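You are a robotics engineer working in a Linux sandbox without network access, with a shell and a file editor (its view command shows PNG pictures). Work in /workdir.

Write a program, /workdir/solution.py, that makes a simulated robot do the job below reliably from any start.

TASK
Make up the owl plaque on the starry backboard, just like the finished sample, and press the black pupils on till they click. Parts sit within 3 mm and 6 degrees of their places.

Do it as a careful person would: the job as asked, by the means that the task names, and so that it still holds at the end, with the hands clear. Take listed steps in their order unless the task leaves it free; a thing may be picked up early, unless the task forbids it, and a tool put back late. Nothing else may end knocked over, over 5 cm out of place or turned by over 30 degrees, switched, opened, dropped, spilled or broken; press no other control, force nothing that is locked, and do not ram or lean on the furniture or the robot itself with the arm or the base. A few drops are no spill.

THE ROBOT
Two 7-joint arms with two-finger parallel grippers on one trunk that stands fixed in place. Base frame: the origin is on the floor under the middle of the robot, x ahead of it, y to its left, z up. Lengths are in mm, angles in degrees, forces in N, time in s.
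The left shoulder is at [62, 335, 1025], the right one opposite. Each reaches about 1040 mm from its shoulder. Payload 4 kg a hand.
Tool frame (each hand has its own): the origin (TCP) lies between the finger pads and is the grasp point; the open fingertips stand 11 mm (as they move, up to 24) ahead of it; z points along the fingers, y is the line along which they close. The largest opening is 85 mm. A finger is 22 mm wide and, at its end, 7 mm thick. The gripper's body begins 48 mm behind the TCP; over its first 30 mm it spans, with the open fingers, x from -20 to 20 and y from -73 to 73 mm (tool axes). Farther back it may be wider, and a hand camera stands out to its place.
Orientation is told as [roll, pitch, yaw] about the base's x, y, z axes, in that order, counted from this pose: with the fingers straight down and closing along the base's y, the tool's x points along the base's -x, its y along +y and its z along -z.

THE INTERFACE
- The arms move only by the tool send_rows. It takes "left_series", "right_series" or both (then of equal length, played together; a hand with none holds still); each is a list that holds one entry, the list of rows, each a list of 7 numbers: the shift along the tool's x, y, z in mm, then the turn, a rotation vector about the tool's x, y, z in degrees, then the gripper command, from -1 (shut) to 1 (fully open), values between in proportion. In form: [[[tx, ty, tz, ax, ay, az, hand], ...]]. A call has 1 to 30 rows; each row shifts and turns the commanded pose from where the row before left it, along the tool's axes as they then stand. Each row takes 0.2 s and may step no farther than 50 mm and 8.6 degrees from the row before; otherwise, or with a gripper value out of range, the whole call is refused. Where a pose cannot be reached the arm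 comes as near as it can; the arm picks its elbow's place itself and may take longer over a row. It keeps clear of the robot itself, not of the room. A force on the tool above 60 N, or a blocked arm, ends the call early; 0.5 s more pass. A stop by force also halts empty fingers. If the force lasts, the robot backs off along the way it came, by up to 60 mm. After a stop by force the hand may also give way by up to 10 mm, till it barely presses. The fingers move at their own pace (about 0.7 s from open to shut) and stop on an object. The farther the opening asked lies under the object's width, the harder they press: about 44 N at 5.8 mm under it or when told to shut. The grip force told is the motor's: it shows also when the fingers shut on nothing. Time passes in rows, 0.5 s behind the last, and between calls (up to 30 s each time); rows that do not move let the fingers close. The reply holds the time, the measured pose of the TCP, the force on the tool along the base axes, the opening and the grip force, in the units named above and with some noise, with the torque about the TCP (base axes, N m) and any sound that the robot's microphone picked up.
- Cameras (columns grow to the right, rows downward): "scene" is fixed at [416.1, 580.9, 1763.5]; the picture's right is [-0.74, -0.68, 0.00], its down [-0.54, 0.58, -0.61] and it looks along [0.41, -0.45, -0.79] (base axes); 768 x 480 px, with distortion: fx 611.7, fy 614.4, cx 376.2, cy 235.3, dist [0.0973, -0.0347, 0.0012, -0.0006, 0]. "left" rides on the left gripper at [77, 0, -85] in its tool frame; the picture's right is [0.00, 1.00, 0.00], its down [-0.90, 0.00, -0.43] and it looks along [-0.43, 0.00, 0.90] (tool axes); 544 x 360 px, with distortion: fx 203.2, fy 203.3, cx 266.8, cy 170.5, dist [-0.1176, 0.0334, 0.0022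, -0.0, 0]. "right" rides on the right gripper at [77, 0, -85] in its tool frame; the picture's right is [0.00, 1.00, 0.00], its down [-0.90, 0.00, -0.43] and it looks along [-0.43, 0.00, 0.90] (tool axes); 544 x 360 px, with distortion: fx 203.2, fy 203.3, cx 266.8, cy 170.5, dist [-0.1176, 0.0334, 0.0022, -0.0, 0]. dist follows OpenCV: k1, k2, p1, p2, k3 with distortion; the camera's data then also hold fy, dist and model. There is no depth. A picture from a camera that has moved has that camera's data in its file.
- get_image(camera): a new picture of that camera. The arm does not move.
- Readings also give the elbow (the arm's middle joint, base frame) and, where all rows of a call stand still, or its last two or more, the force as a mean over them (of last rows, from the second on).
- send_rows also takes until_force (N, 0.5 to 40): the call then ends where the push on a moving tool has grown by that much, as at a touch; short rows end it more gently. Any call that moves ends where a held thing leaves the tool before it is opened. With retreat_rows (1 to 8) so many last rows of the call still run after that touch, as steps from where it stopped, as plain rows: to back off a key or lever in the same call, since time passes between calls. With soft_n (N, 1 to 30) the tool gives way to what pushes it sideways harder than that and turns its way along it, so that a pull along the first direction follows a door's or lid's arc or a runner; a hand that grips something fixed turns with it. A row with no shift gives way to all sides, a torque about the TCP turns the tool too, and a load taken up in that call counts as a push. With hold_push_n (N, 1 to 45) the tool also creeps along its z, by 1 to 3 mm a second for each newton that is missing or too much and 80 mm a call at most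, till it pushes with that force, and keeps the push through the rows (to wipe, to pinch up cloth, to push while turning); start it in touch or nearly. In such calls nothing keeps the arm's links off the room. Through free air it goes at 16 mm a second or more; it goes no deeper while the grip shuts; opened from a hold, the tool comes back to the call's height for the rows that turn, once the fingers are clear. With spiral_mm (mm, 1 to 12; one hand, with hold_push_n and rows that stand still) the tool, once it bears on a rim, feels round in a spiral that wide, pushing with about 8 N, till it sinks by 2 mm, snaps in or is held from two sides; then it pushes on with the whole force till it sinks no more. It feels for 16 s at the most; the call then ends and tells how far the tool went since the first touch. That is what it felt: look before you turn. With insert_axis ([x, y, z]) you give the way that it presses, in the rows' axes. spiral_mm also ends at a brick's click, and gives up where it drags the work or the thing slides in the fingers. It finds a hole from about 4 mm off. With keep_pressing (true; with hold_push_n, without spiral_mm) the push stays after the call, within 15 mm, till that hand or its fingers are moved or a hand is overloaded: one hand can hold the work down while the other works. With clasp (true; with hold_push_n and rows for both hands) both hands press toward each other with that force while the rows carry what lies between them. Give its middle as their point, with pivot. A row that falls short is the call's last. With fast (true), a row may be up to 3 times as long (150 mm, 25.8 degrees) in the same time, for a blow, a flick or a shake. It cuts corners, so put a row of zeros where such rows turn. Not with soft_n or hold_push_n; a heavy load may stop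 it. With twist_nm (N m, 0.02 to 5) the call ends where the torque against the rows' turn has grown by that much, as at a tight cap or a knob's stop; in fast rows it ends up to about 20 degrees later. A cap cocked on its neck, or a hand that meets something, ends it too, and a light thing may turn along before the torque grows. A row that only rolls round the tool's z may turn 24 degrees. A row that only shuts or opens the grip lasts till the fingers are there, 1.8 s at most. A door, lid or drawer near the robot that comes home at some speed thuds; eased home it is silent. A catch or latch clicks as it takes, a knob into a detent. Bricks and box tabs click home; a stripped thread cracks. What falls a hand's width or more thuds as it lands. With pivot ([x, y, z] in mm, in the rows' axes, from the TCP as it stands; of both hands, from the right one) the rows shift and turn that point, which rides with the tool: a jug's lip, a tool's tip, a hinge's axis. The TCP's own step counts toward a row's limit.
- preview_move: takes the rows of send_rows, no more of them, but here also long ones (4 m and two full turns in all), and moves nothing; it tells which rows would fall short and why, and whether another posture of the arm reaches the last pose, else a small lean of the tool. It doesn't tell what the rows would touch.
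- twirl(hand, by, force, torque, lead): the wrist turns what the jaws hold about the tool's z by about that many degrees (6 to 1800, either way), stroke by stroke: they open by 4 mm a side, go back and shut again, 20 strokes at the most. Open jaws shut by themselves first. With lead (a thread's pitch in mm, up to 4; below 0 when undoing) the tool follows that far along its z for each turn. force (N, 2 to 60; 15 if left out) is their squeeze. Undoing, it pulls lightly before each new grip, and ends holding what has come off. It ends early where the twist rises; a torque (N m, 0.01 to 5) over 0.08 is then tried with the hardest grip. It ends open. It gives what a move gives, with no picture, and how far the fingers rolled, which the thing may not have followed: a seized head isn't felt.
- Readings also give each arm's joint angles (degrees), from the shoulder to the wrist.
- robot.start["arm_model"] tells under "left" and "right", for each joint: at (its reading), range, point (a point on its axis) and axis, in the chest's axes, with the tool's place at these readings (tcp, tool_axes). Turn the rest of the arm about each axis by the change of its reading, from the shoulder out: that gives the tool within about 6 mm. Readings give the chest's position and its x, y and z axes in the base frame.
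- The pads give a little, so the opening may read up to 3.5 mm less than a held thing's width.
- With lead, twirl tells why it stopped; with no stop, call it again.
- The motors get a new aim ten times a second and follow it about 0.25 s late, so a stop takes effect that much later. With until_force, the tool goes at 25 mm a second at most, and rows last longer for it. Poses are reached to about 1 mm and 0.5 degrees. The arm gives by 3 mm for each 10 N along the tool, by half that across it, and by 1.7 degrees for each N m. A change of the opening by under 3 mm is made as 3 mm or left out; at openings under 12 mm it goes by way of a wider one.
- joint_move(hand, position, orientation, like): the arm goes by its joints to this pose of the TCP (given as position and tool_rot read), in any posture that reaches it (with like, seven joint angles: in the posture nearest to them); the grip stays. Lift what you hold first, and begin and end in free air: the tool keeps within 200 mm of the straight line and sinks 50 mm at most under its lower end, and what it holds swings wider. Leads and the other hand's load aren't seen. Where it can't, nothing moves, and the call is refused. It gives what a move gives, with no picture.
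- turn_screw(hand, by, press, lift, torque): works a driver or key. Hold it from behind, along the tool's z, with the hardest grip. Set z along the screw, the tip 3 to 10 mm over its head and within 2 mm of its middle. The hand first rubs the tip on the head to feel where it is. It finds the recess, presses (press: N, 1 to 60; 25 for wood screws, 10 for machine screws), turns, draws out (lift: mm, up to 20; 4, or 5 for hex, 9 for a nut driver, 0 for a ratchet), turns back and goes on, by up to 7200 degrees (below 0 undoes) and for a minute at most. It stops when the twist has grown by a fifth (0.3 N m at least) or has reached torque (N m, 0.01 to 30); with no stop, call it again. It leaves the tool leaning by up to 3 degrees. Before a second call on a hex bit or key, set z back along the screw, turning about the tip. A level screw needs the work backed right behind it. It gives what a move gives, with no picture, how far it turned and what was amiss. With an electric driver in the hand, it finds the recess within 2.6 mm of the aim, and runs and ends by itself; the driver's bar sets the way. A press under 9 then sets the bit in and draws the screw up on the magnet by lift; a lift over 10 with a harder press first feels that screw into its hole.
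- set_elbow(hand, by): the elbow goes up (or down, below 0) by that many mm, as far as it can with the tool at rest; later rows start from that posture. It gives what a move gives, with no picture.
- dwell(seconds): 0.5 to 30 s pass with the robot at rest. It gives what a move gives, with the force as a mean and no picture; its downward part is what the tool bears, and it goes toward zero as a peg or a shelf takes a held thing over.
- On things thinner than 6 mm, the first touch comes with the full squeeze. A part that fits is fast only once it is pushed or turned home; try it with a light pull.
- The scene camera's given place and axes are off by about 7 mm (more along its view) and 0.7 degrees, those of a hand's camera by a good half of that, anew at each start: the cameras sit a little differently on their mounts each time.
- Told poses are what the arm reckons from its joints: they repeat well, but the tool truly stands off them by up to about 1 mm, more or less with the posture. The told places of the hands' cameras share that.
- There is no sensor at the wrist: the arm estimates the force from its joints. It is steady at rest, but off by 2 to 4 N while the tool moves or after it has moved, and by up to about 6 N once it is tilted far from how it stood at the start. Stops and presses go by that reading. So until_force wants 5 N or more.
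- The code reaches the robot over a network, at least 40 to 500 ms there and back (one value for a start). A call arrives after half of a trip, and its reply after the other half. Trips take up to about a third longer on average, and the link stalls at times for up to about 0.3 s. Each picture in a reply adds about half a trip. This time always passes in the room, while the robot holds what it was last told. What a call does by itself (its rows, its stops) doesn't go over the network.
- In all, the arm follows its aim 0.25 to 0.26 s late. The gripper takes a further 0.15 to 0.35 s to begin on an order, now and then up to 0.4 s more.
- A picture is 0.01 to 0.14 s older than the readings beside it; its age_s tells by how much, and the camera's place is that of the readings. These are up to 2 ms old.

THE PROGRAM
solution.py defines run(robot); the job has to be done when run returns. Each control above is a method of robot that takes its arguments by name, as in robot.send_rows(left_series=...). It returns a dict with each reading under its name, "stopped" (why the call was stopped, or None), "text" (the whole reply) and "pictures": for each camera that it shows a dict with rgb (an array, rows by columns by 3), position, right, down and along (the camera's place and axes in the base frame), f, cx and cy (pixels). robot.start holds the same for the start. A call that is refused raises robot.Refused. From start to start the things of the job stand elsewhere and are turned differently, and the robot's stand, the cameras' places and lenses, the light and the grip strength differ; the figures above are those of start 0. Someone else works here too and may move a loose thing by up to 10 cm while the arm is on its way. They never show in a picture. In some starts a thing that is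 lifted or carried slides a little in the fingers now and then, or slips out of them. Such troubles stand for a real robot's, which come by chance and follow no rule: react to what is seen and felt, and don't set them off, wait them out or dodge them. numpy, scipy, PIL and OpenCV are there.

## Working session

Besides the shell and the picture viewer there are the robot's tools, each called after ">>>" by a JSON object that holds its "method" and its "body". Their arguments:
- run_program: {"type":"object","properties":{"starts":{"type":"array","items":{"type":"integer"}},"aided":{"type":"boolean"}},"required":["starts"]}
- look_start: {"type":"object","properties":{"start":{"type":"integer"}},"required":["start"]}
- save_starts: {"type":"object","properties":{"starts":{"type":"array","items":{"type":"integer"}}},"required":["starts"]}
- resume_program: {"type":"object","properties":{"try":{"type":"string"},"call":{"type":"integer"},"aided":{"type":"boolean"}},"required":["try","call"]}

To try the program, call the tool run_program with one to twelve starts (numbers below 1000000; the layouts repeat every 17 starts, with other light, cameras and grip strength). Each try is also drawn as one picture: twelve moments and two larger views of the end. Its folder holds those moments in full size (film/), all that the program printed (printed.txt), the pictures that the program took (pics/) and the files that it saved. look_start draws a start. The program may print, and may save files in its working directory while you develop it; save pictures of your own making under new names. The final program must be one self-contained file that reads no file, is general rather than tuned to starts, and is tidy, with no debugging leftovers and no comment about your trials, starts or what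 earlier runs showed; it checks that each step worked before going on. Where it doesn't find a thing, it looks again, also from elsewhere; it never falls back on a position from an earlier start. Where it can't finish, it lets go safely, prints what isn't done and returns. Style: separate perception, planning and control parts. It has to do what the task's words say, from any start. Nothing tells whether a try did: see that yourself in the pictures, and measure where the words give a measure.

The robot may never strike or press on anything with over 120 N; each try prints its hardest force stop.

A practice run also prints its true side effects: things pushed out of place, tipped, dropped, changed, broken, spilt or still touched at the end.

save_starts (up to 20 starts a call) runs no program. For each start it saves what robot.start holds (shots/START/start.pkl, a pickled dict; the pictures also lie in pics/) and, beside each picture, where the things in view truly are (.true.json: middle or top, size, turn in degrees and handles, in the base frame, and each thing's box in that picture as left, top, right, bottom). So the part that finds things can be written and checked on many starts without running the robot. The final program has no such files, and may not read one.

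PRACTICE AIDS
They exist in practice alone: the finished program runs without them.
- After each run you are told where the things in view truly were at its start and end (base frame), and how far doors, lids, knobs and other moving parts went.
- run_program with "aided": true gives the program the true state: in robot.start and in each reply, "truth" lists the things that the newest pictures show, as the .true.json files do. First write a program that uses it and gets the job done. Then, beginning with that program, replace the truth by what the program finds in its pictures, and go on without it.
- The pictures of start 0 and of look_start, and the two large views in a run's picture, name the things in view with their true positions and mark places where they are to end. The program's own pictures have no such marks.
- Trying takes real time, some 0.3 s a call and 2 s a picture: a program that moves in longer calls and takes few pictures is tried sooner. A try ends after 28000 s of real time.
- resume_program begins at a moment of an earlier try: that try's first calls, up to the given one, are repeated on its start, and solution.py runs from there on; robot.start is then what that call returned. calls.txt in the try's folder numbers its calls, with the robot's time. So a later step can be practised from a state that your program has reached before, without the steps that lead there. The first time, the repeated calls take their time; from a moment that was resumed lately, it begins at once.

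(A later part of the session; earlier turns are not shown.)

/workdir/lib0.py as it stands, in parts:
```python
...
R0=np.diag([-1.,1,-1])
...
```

>>> {"method": "run_program", "body": {"starts": [2]}}

```text
start 2: the program ran to its end; ended at 249 s after 152 calls; force stops 0; side effects: none; picture: runs/004_start2/film.png
truly, at the start (base frame, mm): starry backboard middle [516.0, -22.0, 777.0], turned -89.0 degrees; wooden branch middle [579.0, 277.0, 764.0], turned 3.0 degrees; wooden owl body middle [567.0, 198.0, 764.0], turned 87.0 degrees; wooden owl head middle [555.0, -181.0, 770.0], turned 97.0 degrees; wooden owl wing middle [506.0, 108.0, 764.0], turned 95.0 degrees; wooden owl wing middle [465.0, -262.0, 764.0], turned -19.0 degrees; wooden owl feet middle [482.0, -463.0, 764.0], turned -129.0 degrees; wooden heart middle [462.0, 360.0, 764.0], turned 44.0 degrees; wooden owl beak middle [457.0, -164.0, 764.0], turned 155.0 degrees; wooden eye disc middle [611.0, 388.0, 764.0], turned -144.0 degrees; wooden eye disc middle [579.0, -385.0, 764.0], turned 159.0 degrees; pupil button middle [476.0, 253.0, 766.0], turned -24.0 degrees; pupil button middle [641.0, -253.0, 766.0], turned -139.0 degrees; weighing bowl middle [735.0, -270.0, 783.0], turned -90.0 degrees; finished owl sample middle [735.0, -463.0, 856.0], turned -110.0 degrees; cream gift card middle [735.0, 40.0, 760.0], turned -76.0 degrees
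truly, at the end (base frame, mm): starry backboard middle [516.0, -22.0, 777.0], turned -89.0 degrees; wooden branch middle [579.0, 277.0, 764.0], turned 3.0 degrees; wooden owl body middle [567.0, 198.0, 764.0], turned 87.0 degrees; wooden owl head middle [555.0, -181.0, 770.0], turned 97.0 degrees; wooden owl wing middle [506.0, 108.0, 764.0], turned 95.0 degrees; wooden owl wing middle [465.0, -262.0, 764.0], turned -19.0 degrees; wooden owl feet middle [482.0, -463.0, 764.0], turned -129.0 degrees; wooden heart middle [462.0, 360.0, 764.0], turned 44.0 degrees; wooden owl beak middle [417.0, -220.0, 764.0], turned 152.0 degrees; wooden eye disc middle [611.0, 388.0, 764.0], turned -144.0 degrees; wooden eye disc middle [579.0, -385.0, 764.0], turned 159.0 degrees; pupil button middle [476.0, 253.0, 766.0], turned -24.0 degrees; pupil button middle [641.0, -253.0, 766.0], turned -139.0 degrees; bag of carded blue buttons middle [755.0, 325.0, 765.0], turned -95.0 degrees; bag of carded green buttons middle [742.0, 185.0, 765.0], turned -76.0 degrees; finished owl sample middle [735.0, -463.0, 856.0], turned -110.0 degrees
 0.  -0.2] [ 0.2 -0.   0. ] F [-1.1, 0.6, -0.8] q [45.3, 51.8, 42.3, 83.8, -37.8, 59.2, -84.3] t 189.9
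left to [506.  31. 808.] 270 0 err [-0.7  0.2  0. ] [ 0.2 -0.   0. ] F [0.1, 1.0, -0.9] q [57.4, 50.6, 42.3, 86.6, -37.7, 57.8, -94.9] t 192.0
left to [429. 108. 808.] 180 0 err [ 0.2  0.1 -0.6] [-0.1 -0.2 -0. ] F [-0.4, 1.5, -0.1] q [43.7, 35.8, 18.5, 108.7, -17.5, 38.1, -14.5] t 195.9
left to [506. 185. 808.] 90 0 err [ 0.2  0.5 -0.4] [ 0.1 -0.1 -0. ] F [-0.8, 1.6, 0.2] q [13.4, 38.9, -6.8, 100.2, 6.6, 41.3, 66.3] t 199.8
left to [583. 108. 808.] 0 0 err [ 0.5  0.5 -0.8] [-0.1 -0.1 -0. ] F [-0.5, 0.9, -0.3] q [7.5, 52.6, -29.7, 77.2, 27.8, 57.4, 137.7] t 203.8
left to [506. 108. 900.] 0 0 err [-0.8  0.5 -0.8] [-0.1 -0.1  0.1] F [-0.7, 1.5, -1.3] q [5.8, 38.0, -34.2, 88.1, 23.3, 61.0, 134.3] t 205.9
left to [573. -22. 820.] 0 0 err [-0.8  0.3 -0.6] [0.  0.  0.1] F [-0.3, 1.1, -0.3] q [21.7, 57.8, -29.9, 62.0, 27.4, 66.5, 129.6] t 207.9
left to [559.3 -22.  853.8] 0 20 err [0.32 0.6  0.31] [0.  0.  0.2] F [-1.5, 0.7, 0.1] q [24.1, 69.6, -28.5, 29.5, 14.4, 99.9, 141.6] t 210.1
left to [544.5  27.4 820. ] 60 0 err [-0.1   0.04 -0.5 ] [0.05 0.09 0.  ] F [0.6, 1.3, -0.1] q [25.4, 48.8, -12.1, 76.1, 10.9, 56.3, 80.5] t 213.6
left to [537.6  15.5 853.8] 60 20 err [ 0.16  0.51 -0.19] [ 0.03 -0.34  0.  ] F [-0.3, -0.6, 0.8] q [10.2, 49.8, -24.5, 74.4, -1.5, 59.4, 94.1] t 215.7
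left to [487.5  27.4 820. ] 120 0 err [-0.5  -0.36 -0.7 ] [ 0.07  0.27 -0.1 ] F [-0.7, 0.8, -0.7] q [37.9, 42.8, 4.7, 87.8, -4.4, 49.9, 28.4] t 219.2
left to [494.4  15.5 853.8] 120 20 err [-0.06  0.31 -0.09] [ 0.09 -0.16  0.07] F [-1.0, 0.0, -1.2] q [25.4, 33.5, -7.0, 104.6, -13.5, 25.1, 40.7] t 221.3
left to [459. -22. 820.] 180 0 err [ 0.  -0.1  0. ] [0.3 0.2 0.2] F [-0.1, 1.6, -1.5] q [55.4, 45.1, 24.1, 86.4, -21.0, 53.4, -25.0] t 225.0
left to [472.7 -22.  853.8] 180 20 err [ 0.48 -0.    0.21] [-0.28  0.1   0.2 ] F [0.0, -1.0, -1.3] q [71.0, 38.7, 34.7, 100.4, -13.2, 32.1, -35.3] t 227.1
left to [487.5 -71.4 820. ] 240 0 err [ 0.1   0.06 -0.3 ] [-0.12  0.19 -0.  ] F [-0.1, 1.5, 0.6] q [62.8, 54.3, 40.5, 73.7, -35.8, 64.7, -79.1] t 230.7
left to [494.4 -59.5 853.8] 240 20 err [ 0.14 -0.31  0.31] [-0.09  0.05  0.  ] F [-0.4, 0.6, -0.2] q [72.9, 58.9, 50.4, 65.4, -22.7, 73.3, -92.0] t 232.8
left to [450. 300. 950.] 180 0 err [-0.4  0.6  0.1] [0.1 0.1 0.1] F [0.5, 0.5, 0.2] q [30.7, 18.9, 34.9, 105.7, -12.3, 59.3, 8.9] t 236.3
0.5 64.5 0.0
0 42.5 0.1
-0.5 21.1 0.1
-0.8 8.8 0.1
-1 0.0 25.2
```

```bash
cd /workdir; head -45 runs/004_start2/printed.txt | cut -c1-220; python3 -c "
import pickle,cv2,numpy as np
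L=[l for l in pickle.load(open('runs/004_start2/log.pkl','rb')) if l[0]!='move']
print([(i,l[0],l[1][0]) for i,l in enumerate(L)])
im=lambda i,s=1.5:cv2.resize(L[i][2]['pictures'][L[i][1]]['rgb'][...,::-1],None,fx=s,fy=s,interpolation=cv2.INTER_CUBIC)
S=[i for i,l in enumerate(L) if l[0]=='sample']
cv2.imwrite('v/a.png',im(S[1],3))
G=[i for i,l in enumerate(L) if l[0].startswith('grip')]
cv2.imwrite('v/b.png',np.vstack([np.hstack([im(G[0]),im(G[1])]),np.hstack([im(G[2]),im(G[4])])]))
"
```

```text
left to [ 400.  450. 1050.] 60 0 err [ 0.2  0.6 -1. ] [-0.14 -0.04  0.1 ] F [-1.0, -0.5, 0.2] q [-17.4, 7.8, 2.9, 97.6, -0.6, 74.6, 140.3] t 2.9
right to [573. -22. 820.] 0 0 err [-0.1  0.6 -1.2] [-0.1  0.1  0.1] F [-0.8, -1.6, -0.7] q [6.7, 65.2, -59.9, 67.8, 54.5, 74.9, 117.3] t 5.9
right to [559.3 -22.  853.8] 0 20 err [0.42 0.1  0.11] [ 0.28  0.1  -0.  ] F [0.2, -2.1, -0.2] q [12.3, 72.6, -62.1, 39.5, 42.8, 100.6, 132.6] t 8.1
right to [544.5 -71.4 820. ] -60 0 err [ 0.   -0.04  0.1 ] [0.07 0.27 0.2 ] F [-0.2, -2.1, -3.6] q [3.3, 55.7, -48.8, 80.6, 43.7, 63.6, 61.0] t 11.6
right to [537.6 -59.5 853.8] -60 20 err [ 0.26 -0.61 -0.19] [-0.09 -0.05 -0.1 ] F [0.0, -1.9, -1.6] q [-9.4, 60.7, -61.0, 77.3, 33.3, 65.1, 72.9] t 13.8
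right to [487.5 -71.4 820. ] -120 0 err [-0.1  -0.34 -0.4 ] [-0.05 -0.09 -0.1 ] F [0.1, -2.1, -0.6] q [11.4, 45.2, -32.8, 92.5, 29.7, 51.2, 4.5] t 17.3
right to [494.4 -59.5 853.8] -120 20 err [0.24 0.39 0.21] [-0.27 -0.06 -0.07] F [1.6, -1.1, -2.0] q [-1.4, 38.1, -39.7, 107.3, 30.0, 26.9, 6.6] t 19.4
right to [459. -22. 820.] -180 0 err [0.1 0.7 0.6] [-0.2 -0.1  0.2] F [-0.5, -1.4, -0.2] q [28.8, 41.9, -14.5, 91.7, 13.3, 48.2, -48.5] t 22.9
right to [472.7 -22.  853.8] -180 20 err [-0.32 -0.1   0.71] [ 0.09  0.1  -0.17] F [0.4, -2.2, 1.2] q [45.2, 32.4, 0.4, 105.8, 27.9, 30.4, -67.8] t 25.0
right to [487.5  27.4 820. ] -240 0 err [0.8  0.64 0.2 ] [ 0.  0. -0.] F [-0.6, -1.4, -0.8] q [40.8, 46.3, 1.8, 79.8, -1.6, 53.9, -98.6] t 28.5
right to [494.4  15.5 853.8] -240 20 err [0.04 0.81 0.61] [-0.13  0.03 -0.03] F [0.3, -1.5, -1.6] q [55.5, 48.1, 12.9, 73.5, 10.6, 65.4, -111.3] t 30.7
right to [427.5  44.7 815. ] -240 0 err [0.7  0.72 0.5 ] [-0.14  0.04 -0.1 ] F [1.1, -1.9, -1.2] q [46.8, 43.3, 2.3, 87.6, -2.1, 49.3, -103.9] t 32.8
right to [527.5  44.7 815. ] -240 0 err [1.   0.02 0.5 ] [-0.1   0.17 -0.1 ] F [-0.8, -2.2, -2.0] q [39.2, 51.7, 1.4, 69.0, -1.2, 59.5, -97.8] t 35.0
right to [427.5 -88.7 815. ] -120 0 err [0.9  0.18 0.4 ] [-0.01 -0.22 -0.1 ] F [-1.1, 0.2, -1.2] q [12.8, 39.5, -30.6, 105.1, 28.5, 43.1, 1.0] t 39.5
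right to [527.5 -88.7 815. ] -120 0 err [0.9  0.58 0.7 ] [0. 0. 0.] F [-0.8, -0.6, -1.2] q [9.9, 47.7, -30.3, 86.6, 27.7, 53.3, 11.2] t 41.6
right to [543. -22. 815.] 0 0 err [0.9 0.9 0.1] [0.  0.  0.2] F [-0.6, -2.0, -2.0] q [7.0, 61.6, -56.1, 74.8, 51.2, 69.5, 114.5] t 46.1
right to [643. -22. 815.] 0 0 err [0.2 0.5 0. ] [0.  0.  0.2] F [-0.6, -0.6, -1.0] q [11.3, 69.5, -54.1, 49.0, 50.5, 79.4, 130.4] t 48.2
right to [ 632. -181.  808.] 0 0 err [ 0.4 -0.2  0.3] [ 0.1 -0.1  0.1] F [-0.4, 0.2, -1.6] q [-9.9, 64.2, -57.1, 70.6, 52.9, 71.4, 133.4] t 50.5
right to [ 555. -258.  808.] -90 0 err [ 0.2 -0.7  0.2] [-0.1 -0.1 -0.2] F [-0.5, -1.7, -2.0] q [-14.9, 48.5, -39.2, 92.8, 36.9, 52.3, 51.6] t 54.5
right to [ 478. -181.  808.] -180 0 err [ 0.2  0.5 -0.4] [ 0.1  0.2 -0. ] F [-0.4, -1.9, -1.6] q [8.9, 37.7, -15.5, 104.8, 14.6, 39.6, -32.7] t 58.4
right to [ 555. -104.  808.] -270 0 err [0.7 0.  0.2] [ 0.1  0.1 -0.1] F [-1.2, -1.4, -1.0] q [29.7, 46.0, 9.5, 83.8, -9.0, 51.1, -107.6] t 62.3
right to [457. -87. 808.] -270 0 err [ 0.   0.8 -0.1] [ 0.1  0.  -0. ] F [-2.2, -0.7, -4.3] q [37.9, 38.2, 10.0, 101.3, -9.5, 41.2, -112.9] t 64.5
right to [ 380. -164.  808.] -180 0 err [-0.3  0.2 -0.3] [-0.1 -0.1  0.2] F [-1.5, -1.1, -1.4] q [15.9, 30.6, -15.5, 120.9, 15.8, 30.4, -42.7] t 68.4
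right to [ 457. -241.  808.] -90 0 err [ 0.1  0.2 -0.3] [ 0.1 -0.  -0.1] F [-1.0, -1.4, -1.3] q [-15.5, 40.9, -41.4, 111.6, 39.5, 42.7, 40.5] t 72.4
right to [ 534. -164.  808.] 0 0 err [ 0.3  0.1 -0.2] [ 0.2  0.3 -0.2] F [-1.0, -1.8, -1.6] q [-12.9, 58.3, -60.1, 91.6, 54.9, 64.0, 118.2] t 76.5
right to [ 542. -262.  808.] 0 0 err [-0.2 -0.3 -0.2] [ 0.2  0.2 -0.2] F [-1.7, -0.8, -2.4] q [-25.7, 57.9, -61.7, 95.0, 56.3, 63.5, 127.1] t 78.6
right to [ 465. -339.  808.] -90 0 err [ 0.1  0.1 -0.2] [-0.1 -0.   0.1] F [-0.5, -0.5, -2.7] q [-30.1, 41.3, -42.8, 111.8, 41.1, 43.3, 53.0] t 82.5
right to [ 388. -262.  808.] -180 0 err [-0.5  0.3 -0.1] [ 0.1 -0.  -0.1] F [-1.1, -0.5, -0.2] q [-1.7, 28.9, -17.5, 125.5, 17.8, 27.9, -29.7] t 86.5
right to [ 465. -185.  808.] -270 0 err [ 0.1 -0.3 -0.5] [ 0.2 -0.1 -0. ] F [-0.3, -1.3, -1.0] q [24.9, 35.0, 7.9, 108.5, -7.8, 36.9, -102.1] t 90.5
right to [ 482. -386.  808.] -270 0 err [-0.5 -0.4 -0.2] [0.3 0.  0.1] F [0.3, -0.4, -0.5] q [-3.7, 34.6, 6.1, 109.2, -6.4, 36.5, -76.0] t 93.2
right to [ 405. -463.  808.] -180 0 err [-0.5  0.3 -0.1] [-0.3  0.  -0.1] F [-0.1, -0.2, -2.9] q [-35.3, 31.9, -19.5, 119.2, 19.9, 31.9, 1.3] t 97.3
right to [ 482. -540.  808.] -90 0 err [-0.4 -0.6 -0.5] [ 0.1  0.  -0. ] F [-1.3, 1.0, -0.7] q [-53.6, 47.8, -44.1, 98.6, 41.3, 51.2, 81.6] t 101.3
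right to [ 559. -463.  808.] 0 0 err [-0.6  0.6 -0.2] [ 0.2  0.1 -0. ] F [-0.3, -2.2, -1.0] q [-46.7, 60.3, -61.8, 88.8, 56.4, 66.4, 152.8] t 105.2
right to [ 560. -400. 1000.] 0 0 err [-0.1  0.1 -0.3] [ 0.1 -0.  -0.1] F [-0.6, -1.7, -3.0] q [-41.7, 45.9, -70.8, 75.5, 42.7, 86.8, 155.4] t 108.0
right to [ 600. -420.  930.] -15 -45 err [-0.1  0.2 -0.5] [0.03 0.1  0.  ] F [-0.5, -1.9, -2.1] q [-45.1, 34.5, -54.9, 123.5, 115.0, 36.3, 68.0] t 111.2
right to [ 640. -430.  900.] -15 -45 err [ 0.3 -0.2 -1.1] [-0.04  0.11 -0.07] F [-3.2, -0.7, -1.2] q [-41.6, 42.1, -51.3, 117.9, 119.2, 38.1, 68.5] t 113.1
right to [ 450. -450. 1050.] 0 0 err [0.4 1.  0.2] [ 0.  -0.1  0. ] F [-0.6, -2.4, -1.8] q [-64.8, 37.9, -85.8, 87.9, 37.9, 89.0, 159.5] t 117.0
left to [450. 300. 950.] 0 0 err [-0.1 -0.2 -0.8] [-0.   0.2  0.2] F [-0.3, 0.2, 0.0] q [-6.0, 18.2, -13.3, 104.4, 4.8, 58.2, 170.6] t 119.7
left to [539. 360. 808.] 0 0 err [ 0.2  0.2 -1.3] [-0.1 -0.   0.2] F [0.2, 0.1, -0.4] q [-21.1, 43.3, -27.6, 97.2, 26.1, 45.9, 161.3] t 121.7
left to [462. 437. 808.] 90 0 err [ 0.1  0.4 -0.4] [-0.  -0.1  0. ] F [0.2, 0.3, -0.2] q [-17.9, 34.0, -4.0, 110.9, 3.9, 35.1, 101.5] t 125.6
left to [385. 360. 808.] 180 0 err [-0.5 -0.1 -0.5] [-0.  -0.1  0. ] F [0.3, 0.9, -1.1] q [11.0, 27.5, 21.7, 128.3, -21.7, 27.5, 27.9] t 129.6
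left to [462. 283. 808.] 270 0 err [-0.2  0.3 -0.3] [0.  0.1 0. ] F [0.0, 0.1, -0.7] q [38.8, 40.2, 47.8, 114.3, -42.6, 44.8, -55.6] t 133.6
left to [476. 176. 808.] 270 0 err [ 0.1 -0.3 -0.4] [ 0.1  0.1 -0.1] F [-0.3, 0.1, 0.4] q [50.8, 43.7, 47.6, 106.6, -42.2, 49.3, -71.7] t 135.9
left to [399. 253. 808.] 180 0 err [ 0.   0.  -0.7] [ 0.   0.  -0.3] F [0.7, -0.1, -0.1] q [28.9, 29.4, 22.0, 124.2, -21.6, 30.0, 9.6] t 139.8
left to [476. 330. 808.] 90 0 err [-0.1  0.7 -0.6] [0.1 0.1 0. ] F [0.0, 0.4, 0.3] q [-2.0, 34.1, -2.6, 110.8, 2.7, 35.3, 87.6] t 143.7
[(0, 'board', 'r'), (1, 'board', 'r'), (2, 'board', 'r'), (3, 'board', 'r'), (4, 'board', 'r'), (5, 'board', 'r'), (6, 'board', 'r'), (7, 'board', 'r'), (8, 'board', 'r'), (9, 'board', 'r'), (10, 'board', 'r'), (11, 'board', 'r'), (12, 'board', 'r'), (13, 'board', 'r'), (14, 'board', 'r'), (15, 'board', 'r'), (16, 'head', 'r'), (17, 'head', 'r'), (18, 'head', 'r'), (19, 'head', 'r'), (20, 'beak', 'r'), (21, 'beak', 'r'), (22, 'beak', 'r'), (23, 'beak', 'r'), (24, 'wing', 'r'), (25, 'wing', 'r'), (26, 'wing', 'r'), (27, 'wing', 'r'), (28, 'feet', 'r'), (29, 'feet', 'r'), (30, 'feet', 'r'), (31, 'feet', 'r'), (32, 'sample', 'r'), (33, 'sample', 'r'), (34, 'heart', 'l'), (35, 'heart', 'l'), (36, 'heart', 'l'), (37, 'heart', 'l'), (38, 'pupil', 'l'), (39, 'pupil', 'l'), (40, 'pupil', 'l'), (41, 'pupil', 'l'), (42, 'eye', 'l'), (43, 'eye', 'l'), (44, 'eye', 'l'), (45, 'eye', 'l'), (46, 'branch', 'l'), (47, 'branch', 'l'), (48, 'branch', 'l'), (49, 'branch', 'l'), (50, 'body', 'l'), (51, 'body', 'l'), (52, 'body', 'l'), (53, 'body', 'l'), (54, 'wing', 'l'), (55, 'wing', 'l'), (56, 'wing', 'l'), (57, 'wing', 'l'), (58, 'board', 'l'), (59, 'board', 'l'), (60, 'board', 'l'), (61, 'board', 'l'), (62, 'board', 'l'), (63, 'board',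 'l'), (64, 'board', 'l'), (65, 'board', 'l'), (66, 'board', 'l'), (67, 'board', 'l'), (68, 'grip0.5', 'l'), (69, 'grip0', 'l'), (70, 'grip-0.5', 'l'), (71, 'grip-0.8', 'l'), (72, 'grip-1', 'l')]
```

View /workdir/v/a.png

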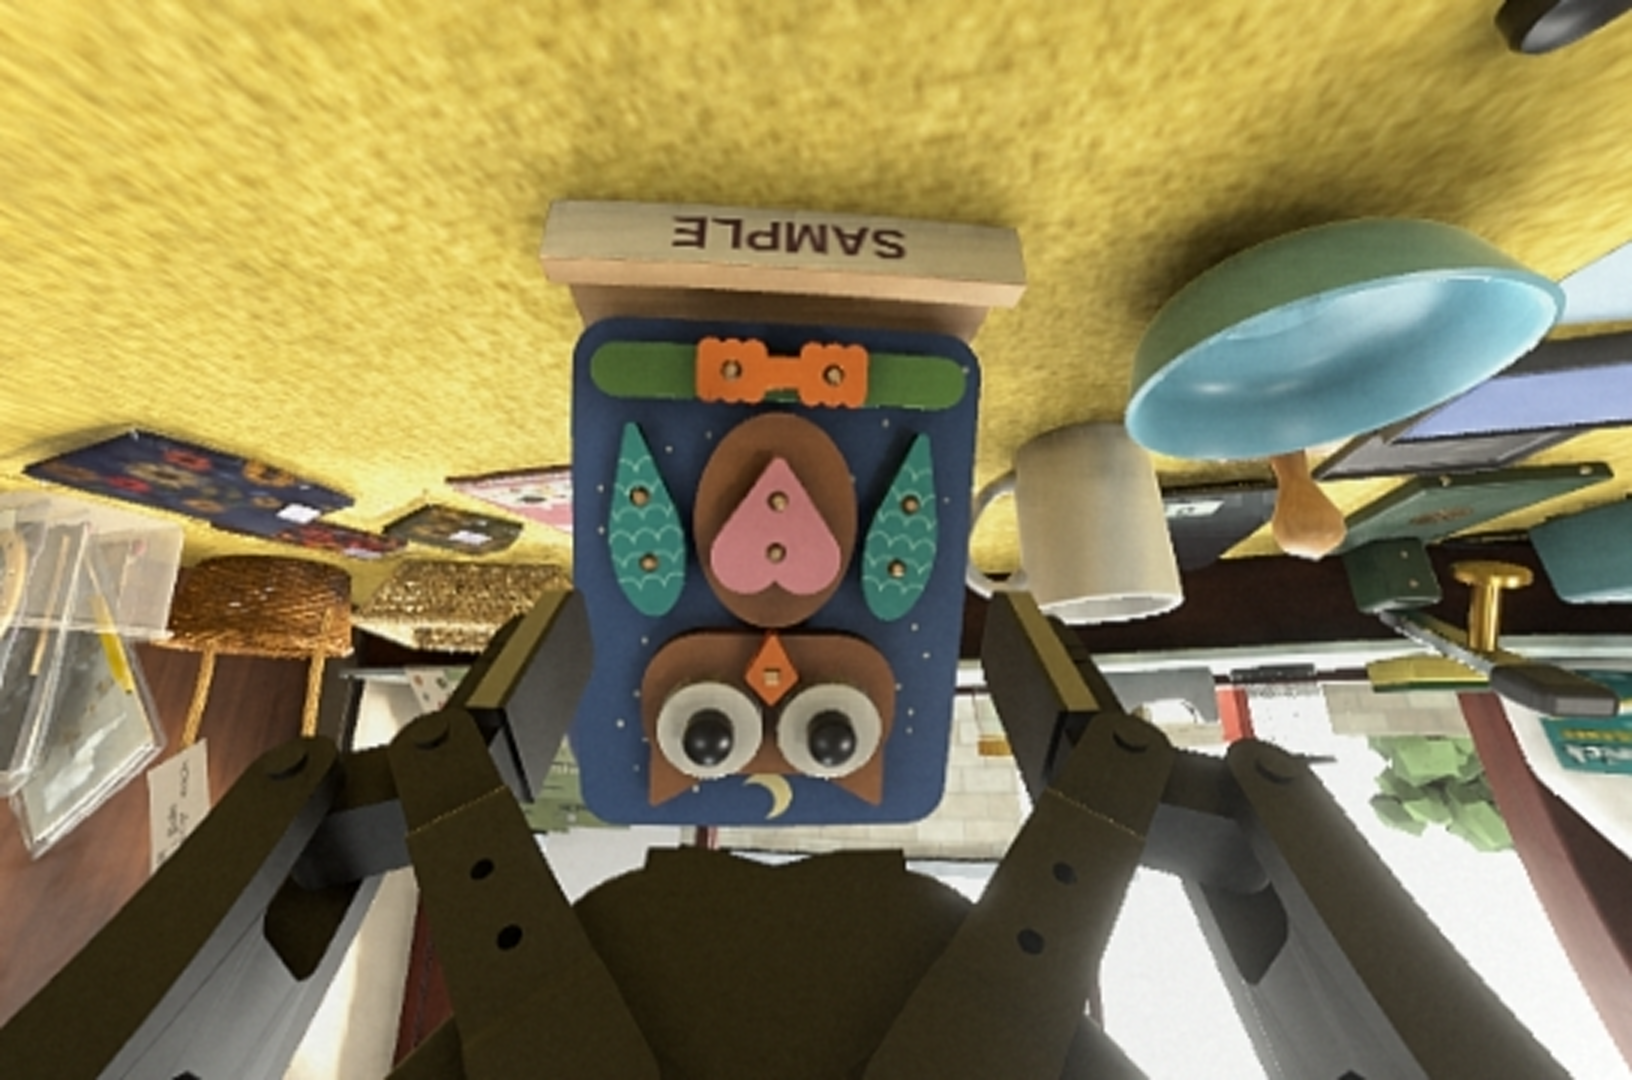

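View /workdir/v/b.png

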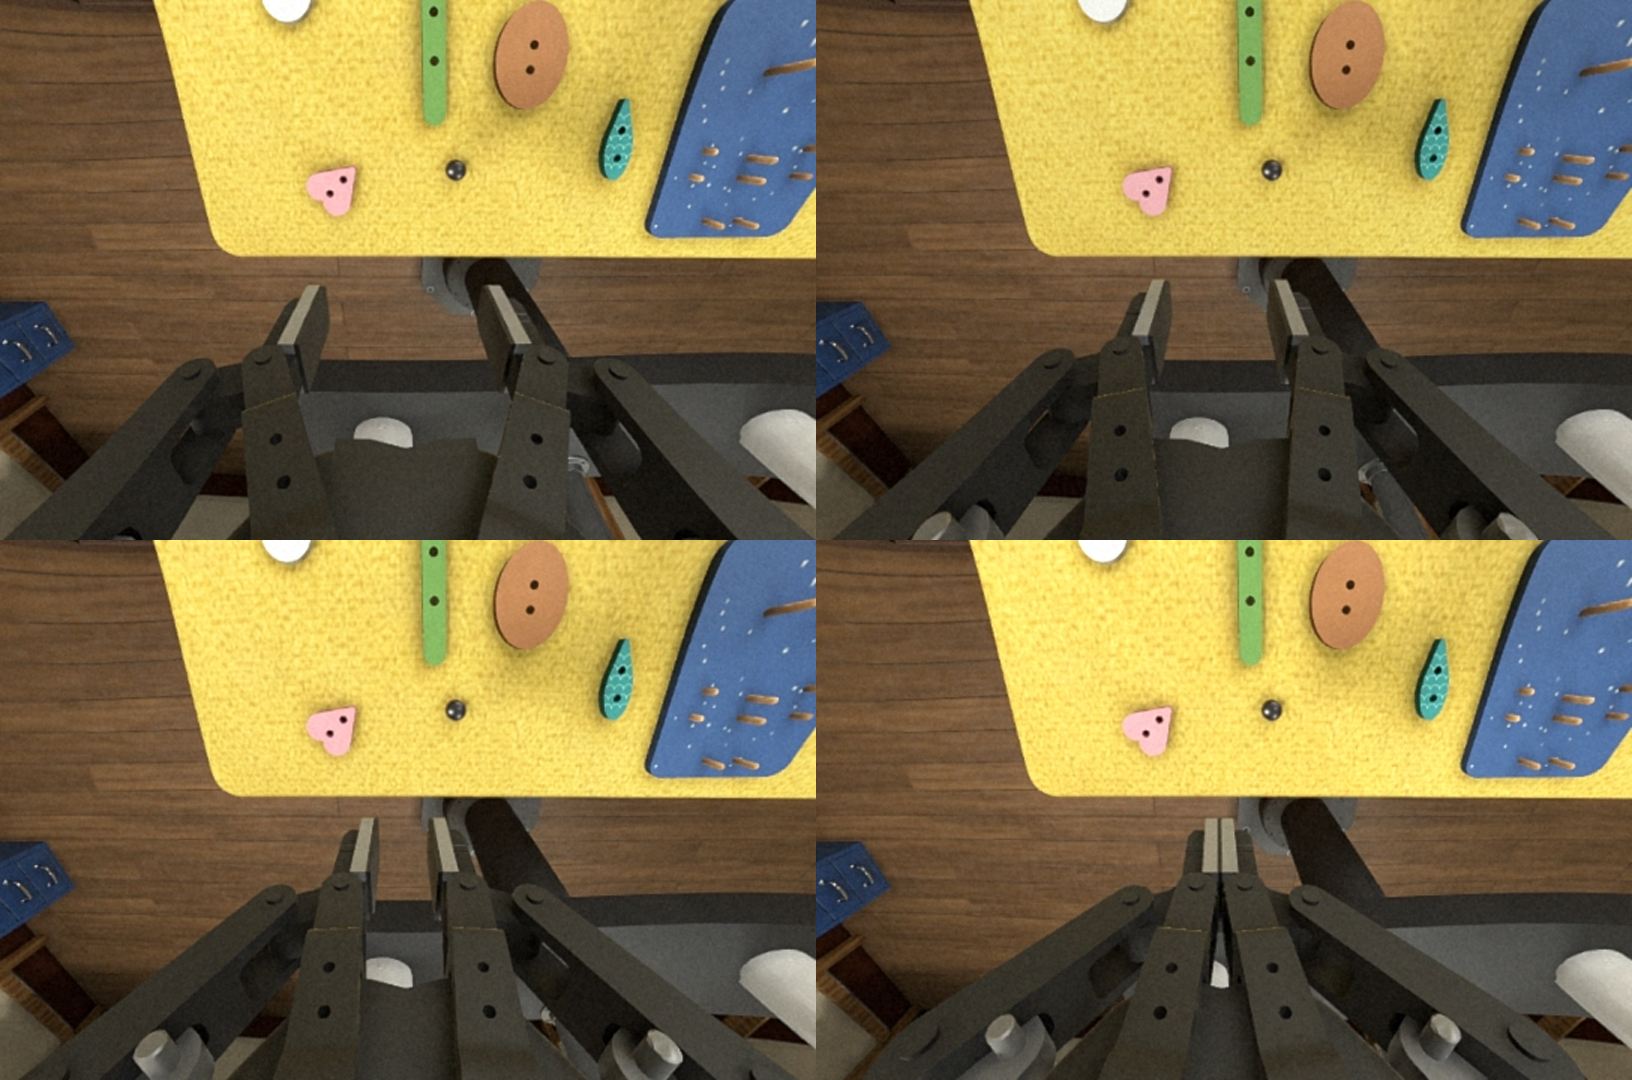

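```bash
cd /workdir; cat > off.py <<'EOF'
import numpy as np, cv2, pickle
from scipy.spatial.transform import Rotation as Rot
from scipy.optimize import least_squares
class V:
    def __init__(s,p,cal=None):
        s.rgb=p['rgb']; s.p0=np.array(p['position'],float)
        R=np.array([p['right'],p['down'],p['along']],float).T; u,_,vt=np.linalg.svd(R); s.R0=u@vt
        s.K=np.array([[p['f'],0,p['cx']],[0,p['fy'],p['cy']],[0,0,1.]]); s.d=np.array(p['dist'],float); s.set(np.zeros(6) if cal is None else cal)
    def set(s,cal):
        s.p=s.p0+s.R0@cal[:3]; s.R=s.R0@Rot.from_rotvec(cal[3:6],degrees=True).as_matrix(); return s
    def proj(s,P):
        c=(np.asarray(P,float)-s.p)@s.R; x=c[...,0]/c[...,2]; y=c[...,1]/c[...,2]; r=x*x+y*y
        k1,k2,p1,p2,k3=s.d; f=1+r*(k1+r*(k2+r*k3))
        return np.stack([s.K[0,0]*(x*f+2*p1*x*y+p2*(r+2*x*x))+s.K[0,2],s.K[1,1]*(y*f+p1*(r+2*y*y)+2*p2*x*y)+s.K[1,2]],-1)
    def ray(s,uv):
        n=cv2.undistortPointsIter(np.asarray(uv,float).reshape(-1,1,2),s.K,s.d,None,None,(3,30,1e-9)).reshape(-1,2)
        return np.c_[n,np.ones(len(n))]@s.R.T
    def plane(s,uv,z):
        r=s.ray(uv); return s.p+r*((z-s.p[2])/r[:,2])[:,None]
    def ortho(s,c,yaw,z,w,h,res):
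        xs=(np.arange(int(w/res))+.5)*res-w/2; ys=h/2-(np.arange(int(h/res))+.5)*res
        X,Y=np.meshgrid(xs,ys); a=np.radians(yaw)
        P=np.stack([c[0]+X*np.cos(a)-Y*np.sin(a),c[1]+X*np.sin(a)+Y*np.cos(a),np.full_like(X,z)],-1)
        uv=s.proj(P).astype(np.float32)
        return cv2.remap(s.rgb,uv[...,0],uv[...,1],cv2.INTER_CUBIC)
def stars(rgb):
    f=rgb.astype(np.float32); r,g,b=f[...,0],f[...,1],f[...,2]
    blue=((b>1.25*r)&(b>1.1*g)&(b>40)).astype(np.uint8)
    n,l,st,_=cv2.connectedComponentsWithStats(blue)
    m=(l==1+np.argmax(st[1:,4])).astype(np.uint8)
    y=f.mean(2); bg=cv2.medianBlur(y.astype(np.uint8),11).astype(np.float32); d=y-bg
    ds=cv2.GaussianBlur(d,(0,0),0.8); mx=(ds==cv2.dilate(ds,np.ones((5,5))))&(ds>18)
    out=[]
    Y,X=np.mgrid[-5:6,-5:6]; ring=(np.hypot(X,Y)>4)&(np.hypot(X,Y)<5.6)
    for v,u in zip(*np.nonzero(mx)):
        if min(u,v)<6 or u>537 or v>353: continue
        if m[v-5:v+6,u-5:u+6][ring].mean()<0.99: continue
        if f[v,u,2]<0.8*f[v,u,0]: continue
        w=np.clip(d[v-5:v+6,u-5:u+6]-0.15*d[v,u],0,None)*(np.hypot(X,Y)<4)
        if np.abs(d[v-5:v+6,u-5:u+6][ring]).max()>0.3*d[v,u]: continue
        out.append([u+(w*X).sum()/w.sum(),v+(w*Y).sum()/w.sum()])
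    return np.array(out)
EOF
cat > ba1.py <<'EOF'
from off import *
L=[l for l in pickle.load(open('runs/004_start2/log.pkl','rb')) if l[0]!='move']
res={}
for h in ('right','left'):
    vs=[V(l[2]['pictures'][h]) for l in L if l[0]=='board' and l[1]==h]
    obs=[stars(v.rgb) for v in vs]; print([len(o) for o in obs])
    cal=np.zeros(6); z=768
    # initial alignment by translation voting against growing map
    P=[v.plane(o,z)[:,:2] for v,o in zip(vs,obs)]
    k0=int(np.argmax([len(o) for o in obs])); M=list(P[k0]); ids=[]
    for p in P:
        A=np.array(M); best=None
        for dd in (A[None]-p[:,None]).reshape(-1,2):
            if np.hypot(*dd)>20: continue
            D=np.linalg.norm((p+dd)[:,None]-A[None],axis=2).min(1); sc=np.exp(-(D/2.5)**2).sum()
            if best is None or sc>best[0]: best=(sc,dd)
        D=np.linalg.norm((p+best[1])[:,None]-A[None],axis=2); ids.append(np.where(D.min(1)<2.5,D.argmin(1),-1))
    M=np.array(M)
    for it in range(4):
        def f(x):
            out=[]
            Q=np.c_[x[7:].reshape(-1,2),np.full(len(M),x[6])]
            for v,o,i in zip(vs,obs,ids):
                out.append((v.set(x[:6]).proj(Q[i[i>=0]])-o[i>=0]).ravel())
            return np.concatenate(out)
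        r=least_squares(f,np.r_[cal,z,M.ravel()],loss='soft_l1',f_scale=0.5); cal=r.x[:6]; z=r.x[6]; M=r.x[7:].reshape(-1,2)
        print(h,np.round(cal,2),round(z,2),len(M),len(r.fun)//2,np.sqrt(np.mean(r.fun**2)))
        P=[v.set(cal).plane(o,z)[:,:2] for v,o in zip(vs,obs)]
        if it<3:
            allp=np.vstack(P); M=[]
            while len(allp):
                D=np.linalg.norm(allp[:,None]-allp[None],axis=2)<1.5; k=D.sum(1).argmax()
                if D[k].sum()<3: break
                M.append(allp[D[k]].mean(0)); allp=allp[~D[k]]
            M=np.array(M); ids=[]
            for p in P:
                D=np.linalg.norm(p[:,None]-M[None],axis=2); ids.append(np.where(D.min(1)<1.8,D.argmin(1),-1))
    Q=np.c_[M,np.full(len(M),z)]
    for v,o,i in zip(vs,obs,ids):
        g=lambda x:(v.set(cal+x).proj(Q[i[i>=0]])-o[i>=0]).ravel()
        r=least_squares(g,np.zeros(6)); e=(v.set(cal).plane(o[i>=0],z)[:,:2]-M[i[i>=0]])
        print((i>=0).sum(),np.round(v.R0@r.x[:3],2),np.round(v.R0@r.x[3:],2),'rms',np.round(np.sqrt(np.mean(r.fun**2)),2),'shift',np.round(e.mean(0),2))
    res[h]=(cal,z,M)
pickle.dump(res,open('v/ba1.pkl','wb'))
EOF
python3 ba1.py
```

```text
[35, 34, 36, 36, 34, 35, 31, 32, 31, 35, 21, 31, 29, 33, 36, 18]
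right [  2.98   4.97 -11.51   0.1    0.07   0.02] 768.36 36 468 0.23662822519260104
right [  2.98   4.84 -11.45   0.07   0.07   0.02] 768.25 40 505 0.2370789317524695
right [  2.98   4.84 -11.45   0.07   0.07   0.02] 768.25 40 505 0.23707894120030742
right [  2.98   4.84 -11.45   0.07   0.07   0.02] 768.25 40 505 0.2370789384515504
35 [ 0.    0.11 -0.19] [-0.14  0.01  0.01] rms 0.08 shift [0.05 0.27]
34 [0.16 0.17 0.11] [-0.1   0.07 -0.  ] rms 0.07 shift [0.12 0.2 ]
36 [ 0.17  0.17 -0.12] [-0.11  0.04 -0.02] rms 0.08 shift [-0.06  0.12]
36 [0.47 0.26 0.  ] [-0.07  0.12  0.02] rms 0.07 shift [-0.03 -0.01]
34 [ 0.48 -0.32 -0.21] [0.1  0.09 0.01] rms 0.07 shift [-0.26  0.01]
35 [ 0.42 -0.24  0.14] [0.01 0.01 0.01] rms 0.07 shift [-0.39  0.2 ]
31 [ 0.47 -0.27 -0.07] [0.17 0.12 0.  ] rms 0.07 shift [-0.14 -0.19]
32 [ 0.33 -0.64  0.04] [0.19 0.06 0.06] rms 0.07 shift [-0.1  -0.09]
30 [-0.44  0.26  0.08] [ 0.06 -0.1   0.01] rms 0.08 shift [ 0.17 -0.43]
35 [-0.6  -0.05 -0.09] [ 0.03 -0.07  0.04] rms 0.07 shift [ 0.33 -0.09]
21 [-0.62 -0.08 -0.2 ] [ 0.06 -0.2   0.  ] rms 0.06 shift [ 0.11 -0.1 ]
31 [-0.47 -0.38  0.15] [ 0.15 -0.13  0.01] rms 0.07 shift [ 0.14 -0.03]
28 [0.62 0.01 0.17] [-0.04  0.19 -0.02] rms 0.08 shift [-0.1   0.11]
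33 [ 0.26 -0.19  0.2 ] [ 0.11  0.04 -0.01] rms 0.07 shift [-0.04 -0.12]
36 [-0.21  0.16 -0.15] [-0.07 -0.02  0.  ] rms 0.08 shift [0.18 0.02]
18 [ 0.26  0.31 -0.12] [-0.17  0.14 -0.02] rms 0.06 shift [0.07 0.15]
[34, 34, 35, 37, 31, 37, 30, 35, 34, 34]
left [-0.74  4.37 -3.01 -0.42 -0.09 -0.06] 769.54 37 333 0.18059655192061386
left [-0.74  4.37 -3.01 -0.42 -0.09 -0.06] 769.54 37 333 0.1805965222278741
left [-0.74  4.37 -3.01 -0.42 -0.09 -0.06] 769.54 37 333 0.18059652970305295
left [-0.74  4.37 -3.01 -0.42 -0.09 -0.06] 769.54 37 333 0.18059653410285945
33 [-0.2   0.13 -0.08] [-0.03 -0.09  0.03] rms 0.07 shift [-0.04 -0.08]
34 [-0.64  0.05 -0.03] [-0.06 -0.12  0.  ] rms 0.08 shift [0.2  0.15]
32 [-0.08  0.09 -0.13] [ 0.01 -0.06 -0.  ] rms 0.08 shift [-0.05 -0.1 ]
37 [-0.66  0.41 -0.12] [-0.1  -0.16  0.01] rms 0.07 shift [ 0.08 -0.06]
29 [ 0.13 -0.2  -0.11] [0.05 0.05 0.03] rms 0.08 shift [-0.    0.08]
37 [-0.32  0.41 -0.2 ] [-0.11 -0.09 -0.01] rms 0.08 shift [ 0.01 -0.04]
30 [ 0.37 -0.11 -0.03] [0.03 0.02 0.01] rms 0.06 shift [-0.33  0.04]
35 [-0.12 -0.06  0.21] [ 0.04  0.   -0.01] rms 0.08 shift [ 0.12 -0.06]
32 [-0.12  0.26  0.15] [-0.12  0.03 -0.02] rms 0.07 shift [0.21 0.1 ]
34 [-0.26  0.21  0.25] [-0.07 -0.1  -0.05] rms 0.06 shift [-0.09  0.05]
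```

```bash
cd /workdir; cat > or1.py <<'EOF'
from off import *
L=[l for l in pickle.load(open('runs/004_start2/log.pkl','rb')) if l[0]!='move']
res=pickle.load(open('v/ba1.pkl','rb'))
cal={h:res[h][0] for h in res}; dz={h:res[h][1]-768 for h in res}
parts=[('head','right',(555,-181),97,110),('wing','right',(465,-262),-19,90),('feet','right',(482,-463),-129,70),('beak','right',(417,-220),152,40),('heart','left',(462,360),44,60),('pupil','left',(476,253),0,40),('eye','left',(611,388),0,50),('body','left',(567,198),87,90),('branch','left',(579,277),3,150),('wing','left',(506,108),95,90)]
rows=[]
for n,h,c,yaw,sz in parts:
    vs=[V(l[2]['pictures'][h],cal[h]) for l in L if l[0]==n and l[1]==h]
    ims=[v.ortho(c,yaw,(772 if n=='pupil' else 769)+dz[h],sz,sz,sz/400.0001)[:400,:400] for v in vs]
    rows.append(np.hstack(ims))
cv2.imwrite('v/a.png',np.vstack(rows[:4])[...,::-1]); cv2.imwrite('v/b.png',np.vstack(rows[4:8])[...,::-1])
vs=[V(l[2]['pictures']['right'],cal['right']) for l in L if l[0]=='board' and l[1]=='right']
im=np.median([v.ortho((516,-22),-89,768+dz['right'],170,220,0.2) for v in vs[:10]],0).astype(np.uint8)
cv2.imwrite('v/c.png',np.hstack([im,vs[0].ortho((516,-22),-89,768+dz['right'],170,220,0.2)])[...,::-1])
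EOF
python3 or1.py
```

```text
(no output)
```

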